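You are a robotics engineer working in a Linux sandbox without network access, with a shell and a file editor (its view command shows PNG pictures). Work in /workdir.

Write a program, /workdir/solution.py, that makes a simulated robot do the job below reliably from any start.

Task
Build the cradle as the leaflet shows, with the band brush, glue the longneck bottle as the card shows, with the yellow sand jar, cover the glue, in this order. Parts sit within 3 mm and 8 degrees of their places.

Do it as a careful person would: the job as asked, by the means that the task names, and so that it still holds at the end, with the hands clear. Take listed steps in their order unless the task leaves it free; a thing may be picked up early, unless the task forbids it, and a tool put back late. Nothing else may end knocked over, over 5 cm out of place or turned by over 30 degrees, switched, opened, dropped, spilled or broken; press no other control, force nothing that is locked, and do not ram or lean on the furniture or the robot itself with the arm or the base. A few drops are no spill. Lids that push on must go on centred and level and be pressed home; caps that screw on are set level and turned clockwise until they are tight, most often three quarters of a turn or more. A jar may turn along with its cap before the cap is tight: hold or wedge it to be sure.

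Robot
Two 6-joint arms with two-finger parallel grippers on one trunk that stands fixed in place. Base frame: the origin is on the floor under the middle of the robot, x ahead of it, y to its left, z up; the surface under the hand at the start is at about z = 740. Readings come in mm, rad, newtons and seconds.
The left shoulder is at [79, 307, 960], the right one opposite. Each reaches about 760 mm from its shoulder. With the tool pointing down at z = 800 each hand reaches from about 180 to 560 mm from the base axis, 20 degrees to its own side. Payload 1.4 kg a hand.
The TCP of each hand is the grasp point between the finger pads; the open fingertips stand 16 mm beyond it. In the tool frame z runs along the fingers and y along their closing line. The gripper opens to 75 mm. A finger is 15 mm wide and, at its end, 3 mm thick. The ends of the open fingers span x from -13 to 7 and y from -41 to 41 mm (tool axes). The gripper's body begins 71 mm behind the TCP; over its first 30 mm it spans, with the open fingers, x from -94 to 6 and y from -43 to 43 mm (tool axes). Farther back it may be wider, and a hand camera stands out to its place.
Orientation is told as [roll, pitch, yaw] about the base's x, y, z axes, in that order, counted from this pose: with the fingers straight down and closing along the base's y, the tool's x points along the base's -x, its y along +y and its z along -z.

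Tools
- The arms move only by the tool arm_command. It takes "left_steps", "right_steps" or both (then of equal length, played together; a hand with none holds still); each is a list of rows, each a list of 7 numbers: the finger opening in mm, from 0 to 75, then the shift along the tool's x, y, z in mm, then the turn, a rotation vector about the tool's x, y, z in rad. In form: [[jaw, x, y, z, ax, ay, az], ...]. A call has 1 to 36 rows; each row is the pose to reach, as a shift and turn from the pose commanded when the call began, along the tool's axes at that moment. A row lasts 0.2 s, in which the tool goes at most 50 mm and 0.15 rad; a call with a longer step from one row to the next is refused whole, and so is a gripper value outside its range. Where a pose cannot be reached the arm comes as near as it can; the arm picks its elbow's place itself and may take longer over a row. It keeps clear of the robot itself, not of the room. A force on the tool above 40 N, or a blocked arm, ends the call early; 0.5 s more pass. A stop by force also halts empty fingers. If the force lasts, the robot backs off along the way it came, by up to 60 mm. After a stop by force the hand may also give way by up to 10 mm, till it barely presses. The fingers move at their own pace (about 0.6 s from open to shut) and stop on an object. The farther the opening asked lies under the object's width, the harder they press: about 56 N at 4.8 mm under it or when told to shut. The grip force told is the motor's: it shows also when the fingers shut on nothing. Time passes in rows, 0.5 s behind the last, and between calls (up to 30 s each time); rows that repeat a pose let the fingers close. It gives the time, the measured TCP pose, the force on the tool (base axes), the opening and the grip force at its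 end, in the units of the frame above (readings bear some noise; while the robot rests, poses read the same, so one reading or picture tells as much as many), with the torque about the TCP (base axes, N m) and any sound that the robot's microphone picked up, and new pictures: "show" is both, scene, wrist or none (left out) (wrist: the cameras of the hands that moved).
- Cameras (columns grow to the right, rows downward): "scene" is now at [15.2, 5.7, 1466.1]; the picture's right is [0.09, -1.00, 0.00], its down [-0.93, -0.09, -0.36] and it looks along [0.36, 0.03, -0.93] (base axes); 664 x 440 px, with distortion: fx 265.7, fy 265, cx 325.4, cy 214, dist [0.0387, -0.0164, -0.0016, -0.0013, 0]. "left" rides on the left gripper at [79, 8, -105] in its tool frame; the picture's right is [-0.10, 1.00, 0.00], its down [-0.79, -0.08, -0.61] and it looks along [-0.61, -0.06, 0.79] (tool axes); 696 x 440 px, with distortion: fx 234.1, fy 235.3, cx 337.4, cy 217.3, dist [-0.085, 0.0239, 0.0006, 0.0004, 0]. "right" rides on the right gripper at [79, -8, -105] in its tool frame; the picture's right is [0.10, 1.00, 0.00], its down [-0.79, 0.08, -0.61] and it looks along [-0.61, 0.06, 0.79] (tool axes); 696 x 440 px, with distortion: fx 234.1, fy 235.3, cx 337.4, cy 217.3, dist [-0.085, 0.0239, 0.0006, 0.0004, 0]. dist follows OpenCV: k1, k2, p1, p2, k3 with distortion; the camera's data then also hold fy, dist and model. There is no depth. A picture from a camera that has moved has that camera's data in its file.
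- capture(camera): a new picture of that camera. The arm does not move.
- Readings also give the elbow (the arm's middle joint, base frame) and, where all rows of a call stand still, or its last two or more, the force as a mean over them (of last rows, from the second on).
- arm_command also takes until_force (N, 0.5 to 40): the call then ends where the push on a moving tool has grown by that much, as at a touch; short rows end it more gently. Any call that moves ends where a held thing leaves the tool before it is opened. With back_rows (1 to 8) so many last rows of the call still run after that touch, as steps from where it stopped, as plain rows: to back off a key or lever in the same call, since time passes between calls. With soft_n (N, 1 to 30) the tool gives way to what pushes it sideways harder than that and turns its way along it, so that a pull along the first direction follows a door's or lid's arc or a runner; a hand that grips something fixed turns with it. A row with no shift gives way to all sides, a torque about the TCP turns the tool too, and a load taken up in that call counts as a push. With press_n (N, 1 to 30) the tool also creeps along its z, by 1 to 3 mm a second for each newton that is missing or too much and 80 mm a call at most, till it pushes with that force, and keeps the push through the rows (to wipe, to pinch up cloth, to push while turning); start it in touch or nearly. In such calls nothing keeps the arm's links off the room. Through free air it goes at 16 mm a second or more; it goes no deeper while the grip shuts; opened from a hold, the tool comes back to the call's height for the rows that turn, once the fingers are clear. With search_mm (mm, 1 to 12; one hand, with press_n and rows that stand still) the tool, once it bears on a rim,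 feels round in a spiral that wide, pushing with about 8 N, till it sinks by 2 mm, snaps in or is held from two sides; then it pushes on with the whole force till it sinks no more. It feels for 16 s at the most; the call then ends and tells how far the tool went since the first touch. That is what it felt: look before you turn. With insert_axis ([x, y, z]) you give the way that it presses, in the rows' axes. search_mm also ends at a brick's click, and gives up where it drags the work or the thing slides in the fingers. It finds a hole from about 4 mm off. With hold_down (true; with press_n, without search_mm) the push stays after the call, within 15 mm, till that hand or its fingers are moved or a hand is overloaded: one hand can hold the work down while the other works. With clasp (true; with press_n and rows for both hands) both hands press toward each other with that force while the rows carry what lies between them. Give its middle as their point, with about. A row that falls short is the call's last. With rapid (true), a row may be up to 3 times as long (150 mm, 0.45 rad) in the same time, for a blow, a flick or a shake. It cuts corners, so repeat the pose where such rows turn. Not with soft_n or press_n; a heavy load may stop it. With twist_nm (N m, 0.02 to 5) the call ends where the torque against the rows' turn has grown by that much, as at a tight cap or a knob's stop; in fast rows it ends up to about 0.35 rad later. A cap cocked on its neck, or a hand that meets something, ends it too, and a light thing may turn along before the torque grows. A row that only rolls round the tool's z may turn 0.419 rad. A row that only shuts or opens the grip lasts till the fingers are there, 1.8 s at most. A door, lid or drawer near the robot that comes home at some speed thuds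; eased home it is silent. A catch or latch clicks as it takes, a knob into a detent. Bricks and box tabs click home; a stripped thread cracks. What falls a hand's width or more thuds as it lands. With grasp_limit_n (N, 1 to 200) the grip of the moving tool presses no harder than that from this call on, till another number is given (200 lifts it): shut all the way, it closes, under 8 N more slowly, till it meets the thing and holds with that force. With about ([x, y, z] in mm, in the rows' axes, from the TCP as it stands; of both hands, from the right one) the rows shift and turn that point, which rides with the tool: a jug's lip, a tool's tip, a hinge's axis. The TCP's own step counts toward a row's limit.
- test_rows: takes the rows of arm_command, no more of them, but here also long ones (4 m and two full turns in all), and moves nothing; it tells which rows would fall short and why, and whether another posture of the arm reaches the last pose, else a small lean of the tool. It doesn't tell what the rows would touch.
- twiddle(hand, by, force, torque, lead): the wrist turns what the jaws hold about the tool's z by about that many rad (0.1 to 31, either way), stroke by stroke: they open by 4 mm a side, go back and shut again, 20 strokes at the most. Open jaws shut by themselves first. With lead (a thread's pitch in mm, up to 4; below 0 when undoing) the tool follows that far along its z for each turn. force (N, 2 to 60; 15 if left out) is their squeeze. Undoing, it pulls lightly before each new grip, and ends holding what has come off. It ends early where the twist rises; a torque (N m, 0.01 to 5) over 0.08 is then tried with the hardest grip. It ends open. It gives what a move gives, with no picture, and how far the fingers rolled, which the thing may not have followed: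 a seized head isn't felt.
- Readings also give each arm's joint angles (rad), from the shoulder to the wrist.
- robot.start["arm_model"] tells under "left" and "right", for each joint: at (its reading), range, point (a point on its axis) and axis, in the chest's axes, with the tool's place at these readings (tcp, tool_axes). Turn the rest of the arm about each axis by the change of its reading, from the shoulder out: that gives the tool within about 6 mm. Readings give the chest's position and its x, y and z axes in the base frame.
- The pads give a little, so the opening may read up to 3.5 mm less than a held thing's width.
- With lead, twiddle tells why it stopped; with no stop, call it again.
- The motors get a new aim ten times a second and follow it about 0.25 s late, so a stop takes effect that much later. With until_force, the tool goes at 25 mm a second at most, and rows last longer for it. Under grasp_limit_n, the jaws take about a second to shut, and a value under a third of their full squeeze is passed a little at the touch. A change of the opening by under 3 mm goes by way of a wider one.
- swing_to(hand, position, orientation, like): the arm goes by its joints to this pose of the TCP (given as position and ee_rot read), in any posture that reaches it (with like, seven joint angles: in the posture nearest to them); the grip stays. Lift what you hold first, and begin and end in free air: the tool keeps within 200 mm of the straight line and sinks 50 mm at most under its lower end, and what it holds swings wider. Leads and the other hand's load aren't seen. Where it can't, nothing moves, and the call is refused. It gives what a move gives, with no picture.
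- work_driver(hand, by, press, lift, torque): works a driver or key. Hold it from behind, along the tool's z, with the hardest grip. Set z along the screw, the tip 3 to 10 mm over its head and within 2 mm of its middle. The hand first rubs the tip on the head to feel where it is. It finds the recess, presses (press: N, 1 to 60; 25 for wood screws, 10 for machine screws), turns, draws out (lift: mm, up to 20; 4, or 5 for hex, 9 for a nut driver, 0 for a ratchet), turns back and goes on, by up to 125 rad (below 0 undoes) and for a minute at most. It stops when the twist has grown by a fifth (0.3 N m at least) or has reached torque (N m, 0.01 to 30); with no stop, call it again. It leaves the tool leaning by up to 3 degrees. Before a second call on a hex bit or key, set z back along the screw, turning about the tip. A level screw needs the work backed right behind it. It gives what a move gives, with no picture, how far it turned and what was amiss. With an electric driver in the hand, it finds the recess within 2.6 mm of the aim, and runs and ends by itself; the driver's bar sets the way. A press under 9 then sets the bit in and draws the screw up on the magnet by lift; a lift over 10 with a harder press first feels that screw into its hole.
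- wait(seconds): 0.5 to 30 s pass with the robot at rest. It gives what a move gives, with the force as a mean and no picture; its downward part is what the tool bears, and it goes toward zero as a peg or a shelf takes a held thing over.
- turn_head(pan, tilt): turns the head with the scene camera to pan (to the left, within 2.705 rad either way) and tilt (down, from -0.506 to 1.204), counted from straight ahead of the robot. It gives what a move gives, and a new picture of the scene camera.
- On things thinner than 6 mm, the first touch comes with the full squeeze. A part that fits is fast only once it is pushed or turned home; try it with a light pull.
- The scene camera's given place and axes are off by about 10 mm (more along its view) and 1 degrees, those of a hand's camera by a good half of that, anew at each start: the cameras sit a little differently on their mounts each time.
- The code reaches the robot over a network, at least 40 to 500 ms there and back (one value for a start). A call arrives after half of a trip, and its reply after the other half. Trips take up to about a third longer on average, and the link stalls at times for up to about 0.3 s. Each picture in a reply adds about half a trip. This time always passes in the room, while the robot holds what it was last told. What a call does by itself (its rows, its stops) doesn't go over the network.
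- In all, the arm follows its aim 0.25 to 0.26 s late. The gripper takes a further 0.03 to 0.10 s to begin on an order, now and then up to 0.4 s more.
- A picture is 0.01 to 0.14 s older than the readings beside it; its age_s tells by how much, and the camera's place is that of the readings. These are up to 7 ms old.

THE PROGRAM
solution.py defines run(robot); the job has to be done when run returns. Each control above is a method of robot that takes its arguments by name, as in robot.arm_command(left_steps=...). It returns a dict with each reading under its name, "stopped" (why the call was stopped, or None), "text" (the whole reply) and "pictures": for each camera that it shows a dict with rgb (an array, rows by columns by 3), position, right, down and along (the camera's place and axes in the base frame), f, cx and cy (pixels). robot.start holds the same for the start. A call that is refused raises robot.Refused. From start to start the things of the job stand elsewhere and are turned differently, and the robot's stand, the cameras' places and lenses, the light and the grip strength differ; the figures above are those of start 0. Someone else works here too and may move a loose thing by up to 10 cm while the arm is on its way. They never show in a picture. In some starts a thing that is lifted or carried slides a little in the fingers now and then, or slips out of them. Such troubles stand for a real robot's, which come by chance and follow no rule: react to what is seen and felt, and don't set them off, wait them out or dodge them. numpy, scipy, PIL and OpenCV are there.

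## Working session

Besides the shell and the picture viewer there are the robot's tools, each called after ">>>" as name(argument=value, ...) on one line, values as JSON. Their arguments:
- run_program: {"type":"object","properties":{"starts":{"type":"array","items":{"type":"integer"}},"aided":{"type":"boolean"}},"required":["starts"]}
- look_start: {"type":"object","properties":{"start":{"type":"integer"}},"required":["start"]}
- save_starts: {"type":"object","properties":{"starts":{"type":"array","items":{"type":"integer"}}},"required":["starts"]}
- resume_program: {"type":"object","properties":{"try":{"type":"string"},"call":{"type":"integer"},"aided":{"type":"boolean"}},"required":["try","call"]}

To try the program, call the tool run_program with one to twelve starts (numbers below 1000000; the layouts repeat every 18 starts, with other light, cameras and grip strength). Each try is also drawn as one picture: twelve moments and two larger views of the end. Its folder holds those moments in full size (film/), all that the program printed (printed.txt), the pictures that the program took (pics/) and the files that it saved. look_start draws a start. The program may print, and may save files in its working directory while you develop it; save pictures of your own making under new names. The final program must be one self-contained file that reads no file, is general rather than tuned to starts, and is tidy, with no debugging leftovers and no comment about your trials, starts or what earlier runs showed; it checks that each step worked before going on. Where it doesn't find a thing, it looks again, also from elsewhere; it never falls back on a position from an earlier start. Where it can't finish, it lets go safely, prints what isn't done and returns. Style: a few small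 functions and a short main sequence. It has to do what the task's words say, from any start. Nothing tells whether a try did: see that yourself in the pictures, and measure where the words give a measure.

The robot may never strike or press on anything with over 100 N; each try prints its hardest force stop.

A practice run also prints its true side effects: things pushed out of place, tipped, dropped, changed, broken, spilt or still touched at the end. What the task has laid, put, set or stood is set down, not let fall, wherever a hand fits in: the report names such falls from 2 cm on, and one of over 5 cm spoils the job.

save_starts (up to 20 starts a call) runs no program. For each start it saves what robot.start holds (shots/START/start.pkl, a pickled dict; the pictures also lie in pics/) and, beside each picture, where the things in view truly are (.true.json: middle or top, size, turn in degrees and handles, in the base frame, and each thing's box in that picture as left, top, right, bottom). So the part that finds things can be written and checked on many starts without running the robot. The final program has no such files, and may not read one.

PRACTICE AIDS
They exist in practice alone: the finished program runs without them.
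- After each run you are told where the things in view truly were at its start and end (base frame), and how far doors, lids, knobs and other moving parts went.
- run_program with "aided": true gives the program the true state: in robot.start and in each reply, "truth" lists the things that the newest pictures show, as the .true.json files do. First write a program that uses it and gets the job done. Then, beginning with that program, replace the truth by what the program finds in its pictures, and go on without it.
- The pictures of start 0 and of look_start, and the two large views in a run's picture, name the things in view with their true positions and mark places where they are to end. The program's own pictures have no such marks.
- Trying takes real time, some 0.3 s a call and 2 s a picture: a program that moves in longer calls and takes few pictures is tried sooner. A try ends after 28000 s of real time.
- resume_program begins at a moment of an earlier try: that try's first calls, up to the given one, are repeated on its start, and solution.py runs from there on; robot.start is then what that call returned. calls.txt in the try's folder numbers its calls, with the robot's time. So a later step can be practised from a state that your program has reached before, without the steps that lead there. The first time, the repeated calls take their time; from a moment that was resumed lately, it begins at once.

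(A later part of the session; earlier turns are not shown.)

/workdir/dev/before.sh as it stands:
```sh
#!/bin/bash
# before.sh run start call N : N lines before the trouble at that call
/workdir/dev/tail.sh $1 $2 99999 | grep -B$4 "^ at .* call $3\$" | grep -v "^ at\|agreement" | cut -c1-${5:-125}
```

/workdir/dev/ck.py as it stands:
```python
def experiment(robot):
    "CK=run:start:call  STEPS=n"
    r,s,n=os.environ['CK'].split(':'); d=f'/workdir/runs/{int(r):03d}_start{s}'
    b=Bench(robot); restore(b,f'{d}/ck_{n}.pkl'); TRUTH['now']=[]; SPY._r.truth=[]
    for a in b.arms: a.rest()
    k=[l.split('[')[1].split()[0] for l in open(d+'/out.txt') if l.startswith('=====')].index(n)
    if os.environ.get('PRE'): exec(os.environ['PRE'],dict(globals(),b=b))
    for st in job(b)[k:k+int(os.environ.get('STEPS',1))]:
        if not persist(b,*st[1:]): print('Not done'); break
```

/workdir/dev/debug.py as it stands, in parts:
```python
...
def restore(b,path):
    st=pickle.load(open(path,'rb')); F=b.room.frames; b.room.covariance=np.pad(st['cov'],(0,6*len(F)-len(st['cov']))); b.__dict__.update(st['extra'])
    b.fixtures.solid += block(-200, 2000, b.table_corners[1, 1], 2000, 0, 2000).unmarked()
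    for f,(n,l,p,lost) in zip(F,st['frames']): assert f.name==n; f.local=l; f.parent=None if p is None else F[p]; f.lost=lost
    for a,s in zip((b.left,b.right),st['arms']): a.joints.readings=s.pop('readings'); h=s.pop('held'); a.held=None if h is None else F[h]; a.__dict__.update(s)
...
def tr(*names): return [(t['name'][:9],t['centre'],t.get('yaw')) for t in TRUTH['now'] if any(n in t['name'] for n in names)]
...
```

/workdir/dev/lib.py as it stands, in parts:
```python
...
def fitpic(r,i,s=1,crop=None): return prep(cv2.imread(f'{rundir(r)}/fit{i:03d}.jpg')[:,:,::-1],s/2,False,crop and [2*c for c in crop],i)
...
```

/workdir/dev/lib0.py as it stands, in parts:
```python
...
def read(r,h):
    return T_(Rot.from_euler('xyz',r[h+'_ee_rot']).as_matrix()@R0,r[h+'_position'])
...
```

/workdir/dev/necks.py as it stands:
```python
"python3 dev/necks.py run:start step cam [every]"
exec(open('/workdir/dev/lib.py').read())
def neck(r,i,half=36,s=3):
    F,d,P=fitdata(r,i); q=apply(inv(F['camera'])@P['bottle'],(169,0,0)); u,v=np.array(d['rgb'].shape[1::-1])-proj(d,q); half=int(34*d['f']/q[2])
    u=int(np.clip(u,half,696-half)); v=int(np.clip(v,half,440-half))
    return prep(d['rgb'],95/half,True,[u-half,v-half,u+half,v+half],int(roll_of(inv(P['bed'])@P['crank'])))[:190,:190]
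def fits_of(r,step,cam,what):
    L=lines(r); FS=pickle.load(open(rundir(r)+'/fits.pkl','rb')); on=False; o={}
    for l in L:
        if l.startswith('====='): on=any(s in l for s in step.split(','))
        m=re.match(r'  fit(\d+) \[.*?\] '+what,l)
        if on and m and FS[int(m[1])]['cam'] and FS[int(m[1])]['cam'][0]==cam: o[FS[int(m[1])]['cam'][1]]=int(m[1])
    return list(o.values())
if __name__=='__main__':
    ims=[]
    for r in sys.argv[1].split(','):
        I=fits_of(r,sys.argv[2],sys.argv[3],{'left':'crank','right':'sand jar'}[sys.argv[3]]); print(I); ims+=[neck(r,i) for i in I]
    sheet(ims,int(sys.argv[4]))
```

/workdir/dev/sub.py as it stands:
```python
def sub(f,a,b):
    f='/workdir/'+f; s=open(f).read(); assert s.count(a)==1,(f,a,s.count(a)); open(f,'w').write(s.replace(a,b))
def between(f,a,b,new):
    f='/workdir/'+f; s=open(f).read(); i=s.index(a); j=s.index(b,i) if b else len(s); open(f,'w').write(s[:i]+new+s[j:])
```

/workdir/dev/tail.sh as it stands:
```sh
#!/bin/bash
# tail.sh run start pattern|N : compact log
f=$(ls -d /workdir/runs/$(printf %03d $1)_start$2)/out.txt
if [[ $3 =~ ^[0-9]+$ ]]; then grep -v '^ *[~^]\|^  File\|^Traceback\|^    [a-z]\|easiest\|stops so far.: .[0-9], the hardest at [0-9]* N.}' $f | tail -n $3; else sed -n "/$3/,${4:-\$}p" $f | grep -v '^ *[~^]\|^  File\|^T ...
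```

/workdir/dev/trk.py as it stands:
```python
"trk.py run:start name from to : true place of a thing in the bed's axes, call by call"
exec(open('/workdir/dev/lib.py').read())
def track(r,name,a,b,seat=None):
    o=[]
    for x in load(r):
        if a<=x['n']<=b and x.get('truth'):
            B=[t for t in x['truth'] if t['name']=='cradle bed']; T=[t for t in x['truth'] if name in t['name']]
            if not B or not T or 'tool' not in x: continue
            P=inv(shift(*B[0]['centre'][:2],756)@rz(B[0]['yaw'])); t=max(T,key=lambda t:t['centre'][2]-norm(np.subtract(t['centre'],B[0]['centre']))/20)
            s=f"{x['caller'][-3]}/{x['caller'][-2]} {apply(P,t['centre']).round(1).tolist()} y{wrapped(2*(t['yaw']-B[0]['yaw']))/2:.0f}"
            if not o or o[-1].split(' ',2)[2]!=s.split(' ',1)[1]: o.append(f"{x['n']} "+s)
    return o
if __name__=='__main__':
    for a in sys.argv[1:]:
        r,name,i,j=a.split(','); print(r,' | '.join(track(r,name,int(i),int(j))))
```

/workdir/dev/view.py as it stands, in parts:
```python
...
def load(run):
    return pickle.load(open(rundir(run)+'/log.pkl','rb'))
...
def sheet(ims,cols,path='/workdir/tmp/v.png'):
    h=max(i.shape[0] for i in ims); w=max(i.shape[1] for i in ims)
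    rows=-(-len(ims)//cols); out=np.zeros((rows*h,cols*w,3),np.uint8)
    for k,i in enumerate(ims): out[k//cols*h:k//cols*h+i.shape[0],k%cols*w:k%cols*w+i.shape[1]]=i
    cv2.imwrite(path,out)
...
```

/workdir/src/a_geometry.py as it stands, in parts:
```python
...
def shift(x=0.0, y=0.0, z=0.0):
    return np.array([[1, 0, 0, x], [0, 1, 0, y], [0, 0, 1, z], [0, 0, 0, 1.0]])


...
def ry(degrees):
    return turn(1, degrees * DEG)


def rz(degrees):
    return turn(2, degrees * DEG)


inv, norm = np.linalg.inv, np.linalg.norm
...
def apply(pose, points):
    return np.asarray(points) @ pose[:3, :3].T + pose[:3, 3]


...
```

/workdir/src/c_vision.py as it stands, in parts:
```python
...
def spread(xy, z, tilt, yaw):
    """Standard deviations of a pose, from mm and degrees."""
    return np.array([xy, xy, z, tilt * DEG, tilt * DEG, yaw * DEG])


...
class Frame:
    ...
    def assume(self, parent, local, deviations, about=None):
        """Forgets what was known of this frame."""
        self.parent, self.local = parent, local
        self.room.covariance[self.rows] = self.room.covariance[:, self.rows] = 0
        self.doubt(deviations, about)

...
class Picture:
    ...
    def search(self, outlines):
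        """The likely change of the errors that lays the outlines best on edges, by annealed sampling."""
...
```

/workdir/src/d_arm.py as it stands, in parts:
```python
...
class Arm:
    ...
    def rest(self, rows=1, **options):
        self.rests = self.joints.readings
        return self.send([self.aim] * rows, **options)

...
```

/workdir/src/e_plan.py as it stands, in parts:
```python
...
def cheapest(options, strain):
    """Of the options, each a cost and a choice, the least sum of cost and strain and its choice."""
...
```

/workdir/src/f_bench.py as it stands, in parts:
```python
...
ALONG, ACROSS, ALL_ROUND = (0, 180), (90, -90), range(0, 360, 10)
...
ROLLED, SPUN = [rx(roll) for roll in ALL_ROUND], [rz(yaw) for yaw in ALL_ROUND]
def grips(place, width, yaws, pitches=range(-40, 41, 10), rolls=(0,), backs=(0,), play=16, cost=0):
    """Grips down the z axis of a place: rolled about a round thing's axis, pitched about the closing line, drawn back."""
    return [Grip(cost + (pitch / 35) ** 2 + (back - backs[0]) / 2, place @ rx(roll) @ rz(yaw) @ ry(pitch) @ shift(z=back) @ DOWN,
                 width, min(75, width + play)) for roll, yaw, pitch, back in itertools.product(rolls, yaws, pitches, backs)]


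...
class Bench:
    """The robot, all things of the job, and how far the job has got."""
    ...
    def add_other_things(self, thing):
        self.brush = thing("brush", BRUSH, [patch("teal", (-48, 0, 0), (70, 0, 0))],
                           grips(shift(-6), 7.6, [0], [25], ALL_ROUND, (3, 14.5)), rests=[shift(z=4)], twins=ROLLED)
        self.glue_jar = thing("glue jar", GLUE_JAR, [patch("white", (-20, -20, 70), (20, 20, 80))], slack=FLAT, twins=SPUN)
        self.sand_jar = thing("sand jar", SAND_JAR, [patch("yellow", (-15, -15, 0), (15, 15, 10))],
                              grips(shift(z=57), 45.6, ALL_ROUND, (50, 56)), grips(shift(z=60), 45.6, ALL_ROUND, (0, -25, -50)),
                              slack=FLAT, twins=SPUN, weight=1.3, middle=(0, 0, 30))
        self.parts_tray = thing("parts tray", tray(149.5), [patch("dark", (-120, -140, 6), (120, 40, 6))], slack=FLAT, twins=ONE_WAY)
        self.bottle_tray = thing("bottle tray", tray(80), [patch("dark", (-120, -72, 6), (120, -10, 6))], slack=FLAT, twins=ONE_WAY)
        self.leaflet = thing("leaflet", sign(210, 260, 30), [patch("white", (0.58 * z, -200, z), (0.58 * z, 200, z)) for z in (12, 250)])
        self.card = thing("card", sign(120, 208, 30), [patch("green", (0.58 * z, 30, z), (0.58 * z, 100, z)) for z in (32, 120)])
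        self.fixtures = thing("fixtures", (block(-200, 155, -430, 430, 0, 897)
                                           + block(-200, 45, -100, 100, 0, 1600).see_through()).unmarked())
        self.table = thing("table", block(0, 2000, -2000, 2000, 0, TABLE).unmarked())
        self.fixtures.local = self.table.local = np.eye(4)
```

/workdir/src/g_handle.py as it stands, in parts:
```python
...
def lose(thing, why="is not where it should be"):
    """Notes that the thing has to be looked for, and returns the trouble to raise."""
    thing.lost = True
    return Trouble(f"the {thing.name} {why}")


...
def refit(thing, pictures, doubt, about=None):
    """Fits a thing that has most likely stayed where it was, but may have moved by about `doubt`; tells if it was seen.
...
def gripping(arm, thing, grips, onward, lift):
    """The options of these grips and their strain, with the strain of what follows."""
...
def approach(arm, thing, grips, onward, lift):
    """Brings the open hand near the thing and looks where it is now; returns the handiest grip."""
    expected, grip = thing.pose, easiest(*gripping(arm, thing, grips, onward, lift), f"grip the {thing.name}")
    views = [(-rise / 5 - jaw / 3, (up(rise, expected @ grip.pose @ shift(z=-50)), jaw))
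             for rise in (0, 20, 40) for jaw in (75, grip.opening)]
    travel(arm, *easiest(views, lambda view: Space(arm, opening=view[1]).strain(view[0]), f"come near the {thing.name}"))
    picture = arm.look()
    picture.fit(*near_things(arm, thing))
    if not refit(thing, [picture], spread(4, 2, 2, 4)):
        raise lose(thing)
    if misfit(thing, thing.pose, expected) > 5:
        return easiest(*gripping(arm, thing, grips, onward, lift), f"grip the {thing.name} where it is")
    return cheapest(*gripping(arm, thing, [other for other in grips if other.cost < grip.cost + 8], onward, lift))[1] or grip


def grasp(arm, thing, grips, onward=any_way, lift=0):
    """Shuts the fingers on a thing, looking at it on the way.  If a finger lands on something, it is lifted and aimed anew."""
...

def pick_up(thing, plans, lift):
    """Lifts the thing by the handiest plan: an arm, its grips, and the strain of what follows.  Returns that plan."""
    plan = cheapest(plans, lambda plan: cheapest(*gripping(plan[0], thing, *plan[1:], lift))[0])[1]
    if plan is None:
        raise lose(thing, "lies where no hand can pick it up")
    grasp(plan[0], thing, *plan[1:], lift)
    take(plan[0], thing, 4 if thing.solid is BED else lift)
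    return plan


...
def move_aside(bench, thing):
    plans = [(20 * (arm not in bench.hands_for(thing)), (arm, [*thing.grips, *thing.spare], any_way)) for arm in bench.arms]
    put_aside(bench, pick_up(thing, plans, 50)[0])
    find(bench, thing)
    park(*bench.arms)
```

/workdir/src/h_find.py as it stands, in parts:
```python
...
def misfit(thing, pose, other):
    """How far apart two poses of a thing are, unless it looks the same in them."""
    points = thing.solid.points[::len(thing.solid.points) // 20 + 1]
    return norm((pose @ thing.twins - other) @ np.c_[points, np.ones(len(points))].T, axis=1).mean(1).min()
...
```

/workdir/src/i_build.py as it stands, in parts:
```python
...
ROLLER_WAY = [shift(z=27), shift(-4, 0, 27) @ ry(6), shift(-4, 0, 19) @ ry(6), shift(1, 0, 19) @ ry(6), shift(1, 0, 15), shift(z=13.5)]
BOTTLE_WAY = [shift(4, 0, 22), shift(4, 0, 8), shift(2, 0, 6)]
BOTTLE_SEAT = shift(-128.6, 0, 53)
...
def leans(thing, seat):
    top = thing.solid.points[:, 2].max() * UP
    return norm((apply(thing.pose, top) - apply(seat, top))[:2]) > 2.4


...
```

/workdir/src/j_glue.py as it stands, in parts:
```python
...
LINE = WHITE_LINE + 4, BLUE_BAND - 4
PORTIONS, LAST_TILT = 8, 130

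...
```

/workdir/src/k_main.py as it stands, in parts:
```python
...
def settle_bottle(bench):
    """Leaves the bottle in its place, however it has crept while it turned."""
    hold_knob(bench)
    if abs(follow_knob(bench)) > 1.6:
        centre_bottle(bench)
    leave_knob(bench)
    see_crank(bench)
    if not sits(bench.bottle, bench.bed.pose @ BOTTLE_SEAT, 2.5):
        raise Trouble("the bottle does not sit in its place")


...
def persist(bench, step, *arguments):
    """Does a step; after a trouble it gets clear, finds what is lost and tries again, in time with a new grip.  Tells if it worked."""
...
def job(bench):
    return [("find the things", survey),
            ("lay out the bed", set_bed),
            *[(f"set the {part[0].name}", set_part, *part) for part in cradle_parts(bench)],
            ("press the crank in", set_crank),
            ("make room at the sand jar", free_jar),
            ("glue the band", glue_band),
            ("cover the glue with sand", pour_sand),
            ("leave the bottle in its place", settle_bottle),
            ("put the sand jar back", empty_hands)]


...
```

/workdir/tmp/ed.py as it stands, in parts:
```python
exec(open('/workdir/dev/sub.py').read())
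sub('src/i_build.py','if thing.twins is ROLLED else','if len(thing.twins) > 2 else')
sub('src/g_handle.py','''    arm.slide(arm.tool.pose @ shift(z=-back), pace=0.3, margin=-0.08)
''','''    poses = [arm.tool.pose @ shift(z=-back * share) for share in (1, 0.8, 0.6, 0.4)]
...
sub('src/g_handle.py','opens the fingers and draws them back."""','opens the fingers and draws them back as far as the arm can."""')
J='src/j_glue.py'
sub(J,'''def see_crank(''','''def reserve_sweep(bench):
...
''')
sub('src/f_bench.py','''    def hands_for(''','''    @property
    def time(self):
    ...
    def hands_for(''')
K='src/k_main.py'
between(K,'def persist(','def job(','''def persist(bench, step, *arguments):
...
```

View /workdir/tmp/v.png

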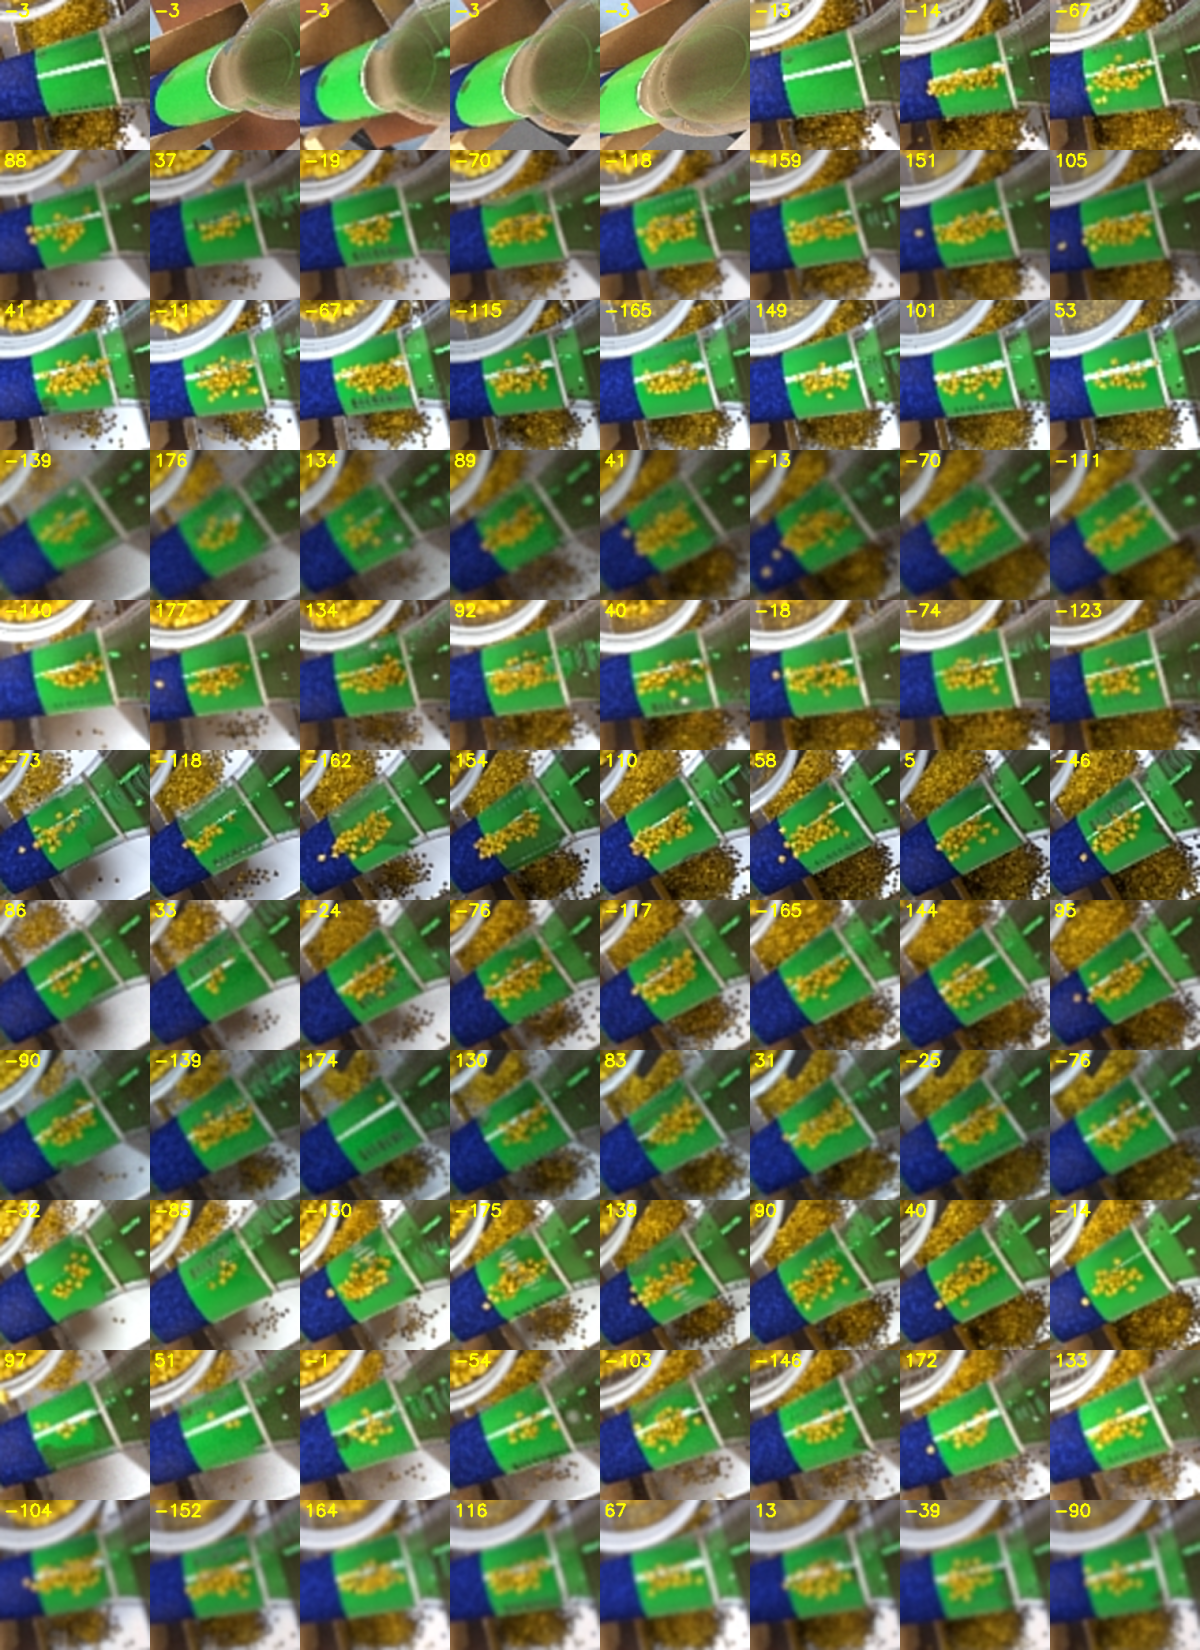

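```bash
cd /workdir/dev; python3 - <<'E'
__name__='x'
exec(open('necks.py').read())
L=load('34:214'); last=None
for x in L[335:420]:
    T={t['name']:t for t in x.get('truth') or []}
    if 'band brush' in T:
        o=T['band brush']['centre']
        if o!=last: print(x['n'],(x.get('caller') or [''])[-4:],o,T.get('longneck bottle',{}).get('centre')); last=o
print([ (x['n'],t['centre']) for x in L[356:364] for t in x.get('truth') or [] if t['name']=='longneck bottle'])
r='34:207'; ims=[cv2.resize(neck(r,i),(170,170)) for i in fits_of(r,'pour_sand','right','sand jar')[-8:]]+[cv2.resize(neck(r,i),(170,170)) for i in fits_of(r,'pour_sand,settle','left','crank')[2:10]]
sheet(ims,8); a=cv2.imread('/workdir/tmp/v.png'); b=np.hstack([fitpic('34:214',479,1),fitpic('34:214',483,1)])[:,:1360]
cv2.imwrite('/workdir/tmp/v.png',np.vstack([a,b]))
E
cd ..; dev/before.sh 34 203 351 22 120 | grep -v "bed+" ; cd dev; python3 trk.py 34:203,longneck,336,372 34:214,longneck,400,420 | cut -c1-900
```

```text
335 ['set_part', 'sink', 'press', 'press'] [372.0, -203.0, 765.0] [445.0, -243.0, 779.0]
357 [''] [288.0, -205.0, 750.0] [448.0, -124.0, 782.0]
[(356, [443.0, -243.0, 831.0]), (357, [448.0, -124.0, 782.0]), (358, [448.0, -124.0, 782.0]), (359, [448.0, -124.0, 782.0]), (360, [448.0, -124.0, 782.0]), (361, [448.0, -124.0, 782.0]), (362, [448.0, -124.0, 782.0]), (363, [448.0, -124.0, 782.0])]
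 fit242 [347] bottle 1 0.45 [0.2 0 -0.1 0 0 0 ] T [8.2 -3.4 -0.2]
 fit243 [347] bottle 1 0.53 [-0.1 -0.1 -0.1 0.1 -0.1 0 ] T [8.2 -3.4 -0.3]
 fit244 [347] bottle 1 0.57 [5.7 2 2.4 1.1 2.1 -1.4] T [4.4 -7.4 1.3]
 fit245 [347] bottle 1 0.74 [-0.6 -2.2 -2.1 -2.2 -2.1 1.4] T [5.6 -7.6 -0.2]
 fit246 [347] bottle 1 0.77 [4.6 -0.1 -1 -0.6 -0.5 0 ] T [5.8 -7.1 -0.4]
 fit247 [347] bottle 1 0.55 [0.3 -0.1 0.4 -0.6 0.2 0.1] T [5.6 -7.3 -0.3]
 doubt [4.89 -0.14 -0.61 -1.23 -0.49 0.05]
 fit252 [351] bottle 1 0.45 [-0.1 -0.2 0.3 0 0.1 0.1] T [8.9 -3.3 1.1]
 fit253 [351] bottle 1 0.44 [-0.1 -0.1 0.5 0 0.1 0 ] T [9 -3.3 0.9]
 fit254 [351] bottle 1 0.55 [5.5 2.7 3.6 0.7 2 -1.5] T [5.6 -7.7 1.6]
 fit255 [351] bottle 1 0.53 [-0.1 -2.9 -2.5 0.4 -1.8 1.4] T [5.9 -7.6 0.7]
 fit256 [351] bottle 1 0.67 [6.7 -0.2 3.7 0.3 1.3 -0.1] T [5 -8.9 0.1]
 fit257 [351] bottle 1 0.44 [0 0.1 -0.4 0.3 -0.1 0 ] T [5 -8.9 0.4]
Trouble: the bottle is not where it should be
34:203 336 lay/trim [-10.0, 0.5, 70.0] y78 | 337 lay/slide [-10.0, 0.5, 56.0] y78 | 339 lay/trim [-9.4, -0.3, 56.0] y78 | 341 lay/slide [-8.6, 0.2, 53.0] y85 | 342 set_part/lay [-10.0, 0.5, 53.0] y85 | 344 set_part/release [-10.0, 0.5, 53.0] y89 | 345 let_go/slide [-10.8, -0.1, 53.0] y89 | 347 look/look [-10.8, -0.1, 53.0] y-90 | 348 face/travel [-10.8, -0.1, 53.0] y89 | 354 persist/get_clear [-11.4, 0.8, 53.0] y89 | 357 park/travel [-11.4, 0.8, 53.0] y-89 | 358 face/travel [-12.2, 0.2, 53.0] y-90 | 368 park/travel [-13.0, -0.3, 53.0] y-90 | 372 persist/get_clear [-13.6, 0.5, 53.0] y-90
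34:214 400 trim/slide [-8.3, 1.9, 72.0] y80 | 401 lay/trim [-8.6, 0.5, 72.0] y80 | 402 lay/slide [-8.9, -0.8, 56.0] y81 | 403 lay/trim [-9.8, -1.4, 57.0] y79 | 406 lay/slide [-8.4, -1.7, 54.0] y86 | 407 set_part/lay [-11.1, -1.1, 53.0] y87 | 409 set_part/release [-10.8, 0.3, 53.0] y-90 | 411 look/look [-11.7, -0.2, 53.0] y-90 | 413 face/travel [-12.2, 0.6, 53.0] y-90 | 419 persist/get_clear [-13.0, 0.1, 53.0] y-90
```

View /workdir/tmp/v.png

```text
The path /workdir/tmp/v.png does not exist. Please provide a valid path.
```

```bash
cd /workdir/dev; python3 - <<'E'
__name__='x'
exec(open('necks.py').read())
r='34:207'; ims=[cv2.resize(neck(r,i),(170,170)) for i in fits_of(r,'pour_sand','right','sand jar')[-8:]]+[cv2.resize(neck(r,i),(170,170)) for i in fits_of(r,'pour_sand,settle','left','crank')[2:10]]
sheet(ims,8); a=cv2.imread('/workdir/tmp/v.png'); b=np.hstack([fitpic('34:214',479,1),fitpic('34:214',483,1)])[:,:1360]
cv2.imwrite('/workdir/tmp/v.png',np.vstack([a,b]))
X=[]
for d in sorted(glob.glob('/workdir/runs/03[2-4]_*')):
    t=open(d+'/out.txt').read().split('===== set_part bottle')
    if len(t)>1 and (m:=re.search(r'   (?:sits|doubt) \[(.*)\]',t[1])): X.append(float(m[1].split()[0]))
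print(np.sort(X))
for d in sorted(glob.glob('/workdir/runs/034_*')):
    L=pickle.load(open(d+'/log.pkl','rb')); F=pickle.load(open(d+'/fits.pkl','rb')); R=dict(F[max(F)]['poses'])['bed'][:3,:3]; o=[]
    for x in L:
        T={t['name']:np.array(t['centre']) for t in x.get('truth') or []}; c=x.get('caller') or ['']
        if 'centre_bottle' in c and c[-1]!='rest': o.append(f"{((T['longneck bottle']-T['cradle bed'])@R)[0]+14.6:.1f}"+'|'*(c[-1]=='follow'))
    if o: print(d[-3:],*o)
E
```

```text
[-2.2 -1.1 -0.6 -0.1  0.1  0.2  0.2  0.2  0.2  0.3  0.4  0.5  0.5  0.6  0.7  0.7  0.8  0.8  0.9  0.9  1.   1.1  1.1  1.1  1.1  1.1  1.2  1.3  1.4  1.7  1.7  4.3  4.9]
203 0.9 0.4 -0.4|
207 1.5 0.6 0.2 0.2|
```

View /workdir/tmp/v.png

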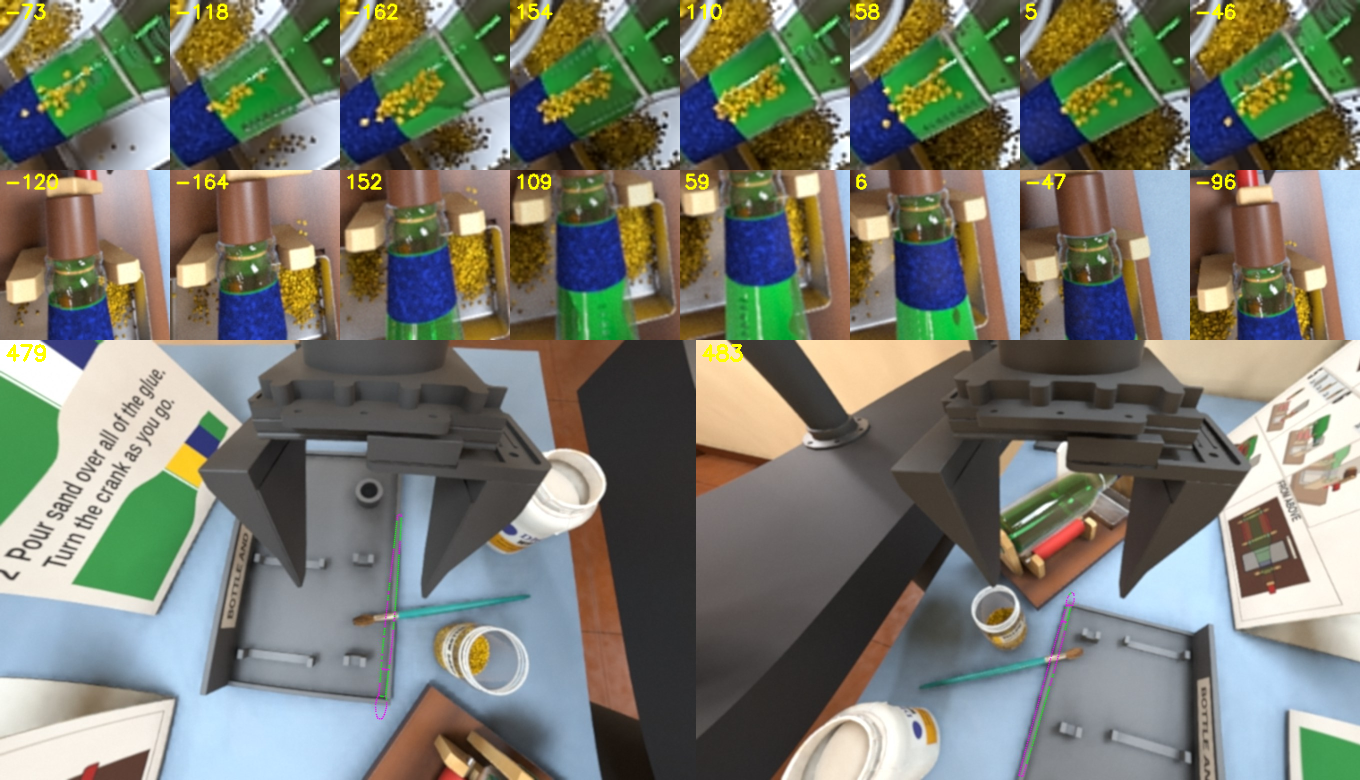

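```bash
cd /workdir; python3 - <<'E'
import sys; sys.path.insert(0,'dev')
from sub import *
f='src/g_handle.py'
sub(f,'''    if not refit(thing, [picture], spread(4, 2, 2, 4)):
        raise lose(thing)
    if misfit''','''    print('   moved', thing.name, round(misfit(thing, thing.pose, expected)))  # DEBUG
    if not refit(thing, [picture], spread(4, 2, 2, 4)) or misfit(thing, thing.pose, expected) > 20:
        raise lose(thing)
    if misfit''')
between(f,'def pick_up(','    grasp(plan[0]','''def pick_up(bench, thing, plans, lift):
    """Lifts the thing by the handiest plan: an arm, its grips, and the strain of what follows.  Returns that plan."""
    plan, jar = cheapest(plans, lambda plan: cheapest(*gripping(plan[0], thing, *plan[1:], lift))[0])[1], bench.sand_jar
    if plan is None:
        if thing is not jar and norm(apply(thing.pose, thing.solid.points) - jar.place, axis=1).min() < 85:
            move_aside(bench, jar)
        raise lose(thing, "lies where no hand can pick it up")
''')
sub(f,'pick_up(thing, plans, lift)\n        if grips','pick_up(bench, thing, plans, lift)\n        if grips')
sub(f,'pick_up(thing, plans, 50)','pick_up(bench, thing, plans, 50)')
f='src/f_bench.py'
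sub(f,'''grips(shift(-6), 7.6, [0], [25], ALL_ROUND, (3, 14.5)), rests=[shift(z=4)], twins=ROLLED)''','''grips(shift(-6), 7.6, [0], [25], ALL_ROUND, (3, 14.5)),
                           [grip for x in (-40, 0, 40) for grip in grips(shift(x), 7, ALONG, (-20, 0, 20), ALL_ROUND, (13.5,))],
                           [shift(z=4)], twins=ROLLED)''')
f='src/i_build.py'
sub(f,'[shift(4, 0, 22), shift(4, 0, 8), shift(2, 0, 6)]','[shift(3, 0, 22), shift(1, 0, 14), shift(1, 0, 7)]')
sub(f,'[:2]) > 2.4','[:2]) > 1.8')
sub('src/j_glue.py','PORTIONS, LAST_TILT = 8, 130','PORTIONS, LAST_TILT = 9, 130')
f='src/k_main.py'
sub(f,'''            ("make room at the sand jar", free_jar),''','''            ("centre the bottle", settle_bottle),
            ("make room at the sand jar", free_jar),''')
sub(f,'"""Leaves the bottle in its place, however it has crept while it turned."""','"""Leaves the bottle in its place along its axis, however it was pushed or has crept."""')
E
cat > tmp/exp.py <<'E'
def experiment(robot):
    b=Bench(robot); restore(b,'/workdir/runs/034_start209/ck_%d.pkl'%N)
    for a in b.arms: a.rest()
    persist(b,settle_bottle); print(tr('end stop','bed','longneck','crank'))
E
n=$(grep -o "free_jar  *\[[0-9]*" runs/034_start209/out.txt | grep -o "[0-9]*"); echo "N=$n" >> tmp/exp.py; echo $n; grep -m1 "   crank \[" runs/034_start209/out.txt
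cat > tmp/pre.py <<'E'
b.brush.assume(None,shift(284,-211,750)@rz(192)@ry(4.5),b.brush.slack)
E
dev/build.sh debug dev/ck.py; CK=34:214:508 STEPS=0 PRE="exec(open('/workdir/tmp/pre.py').read()); persist(b,glue_band)" python3 dev/fake.py 0 | grep "Trouble\|END\|Error\|Not done\|   grip\|aside" | head; dev/build.sh debug tmp/exp.py
```

```text
415
   crank [ -4.76  -0.22  -0.07 -85.85   0.24  -0.09] [array([-19.7,   0.9,  -0. ]), array([117.2,   0.6, -11.9])]
2347 solution.py
   grip left brush 7 [-40.    -4.62  12.69] [-0.    0.34 -0.94] [ 1. -0. -0.]
  easiest put the brush aside 28.48
   aside brush [ 285.41 -211.17  788.37] [500.  60. 744.] -90.00000000000001 26.957022294
Trouble: the brush had to be laid down for a better grip
   grip left brush 7 [-40.    -4.62  12.69] [ 0.    0.34 -0.94] [-1.  0. -0.]
   grip right brush 7.6 [-4.73  0.93 -2.55] [-0.42 -0.31  0.85] [-0.91  0.14 -0.4 ]
   grip right brush 7 [ 40.     4.62 -12.69] [-0.   -0.34  0.94] [1. 0. 0.]
  easiest put the brush aside 21.68
   aside brush [ 364.94 -204.21  799.21] [ 290. -330.  744.] -90.00000000000001 60.298977558
Trouble: the brush had to be laid down for a better grip
2343 solution.py
```

```bash
cd /workdir; ls; wc -l src/*.py; cat dev/build.sh; cat tmp/exp.py; cat tmp/pre.py
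```

```text
dev
pics
runs
shots
solution.py
src
start0
tmp
   173 src/a_geometry.py
    60 src/b_shapes.py
   307 src/c_vision.py
   237 src/d_arm.py
   173 src/e_plan.py
   120 src/f_bench.py
   294 src/g_handle.py
   217 src/h_find.py
   226 src/i_build.py
   281 src/j_glue.py
   136 src/k_main.py
  2224 total
#!/bin/bash
# build.sh            -> final program ; build.sh debug [experiment.py] -> with the harness
cd /workdir
if [ -z "$1" ]; then for f in src/*.py; do cat $f; echo; done | grep -v '# DEBUG' > solution.py
else (for f in src/*.py; do cat $f; echo; done; cat dev/debug.py $2) > solution.py; fi
python3 -c "exec(open('solution.py').read())" && wc -l solution.py
def experiment(robot):
    b=Bench(robot); restore(b,'/workdir/runs/034_start209/ck_%d.pkl'%N)
    for a in b.arms: a.rest()
    persist(b,settle_bottle); print(tr('end stop','bed','longneck','crank'))
N=415
b.brush.assume(None,shift(284,-211,750)@rz(192)@ry(4.5),b.brush.slack)
```

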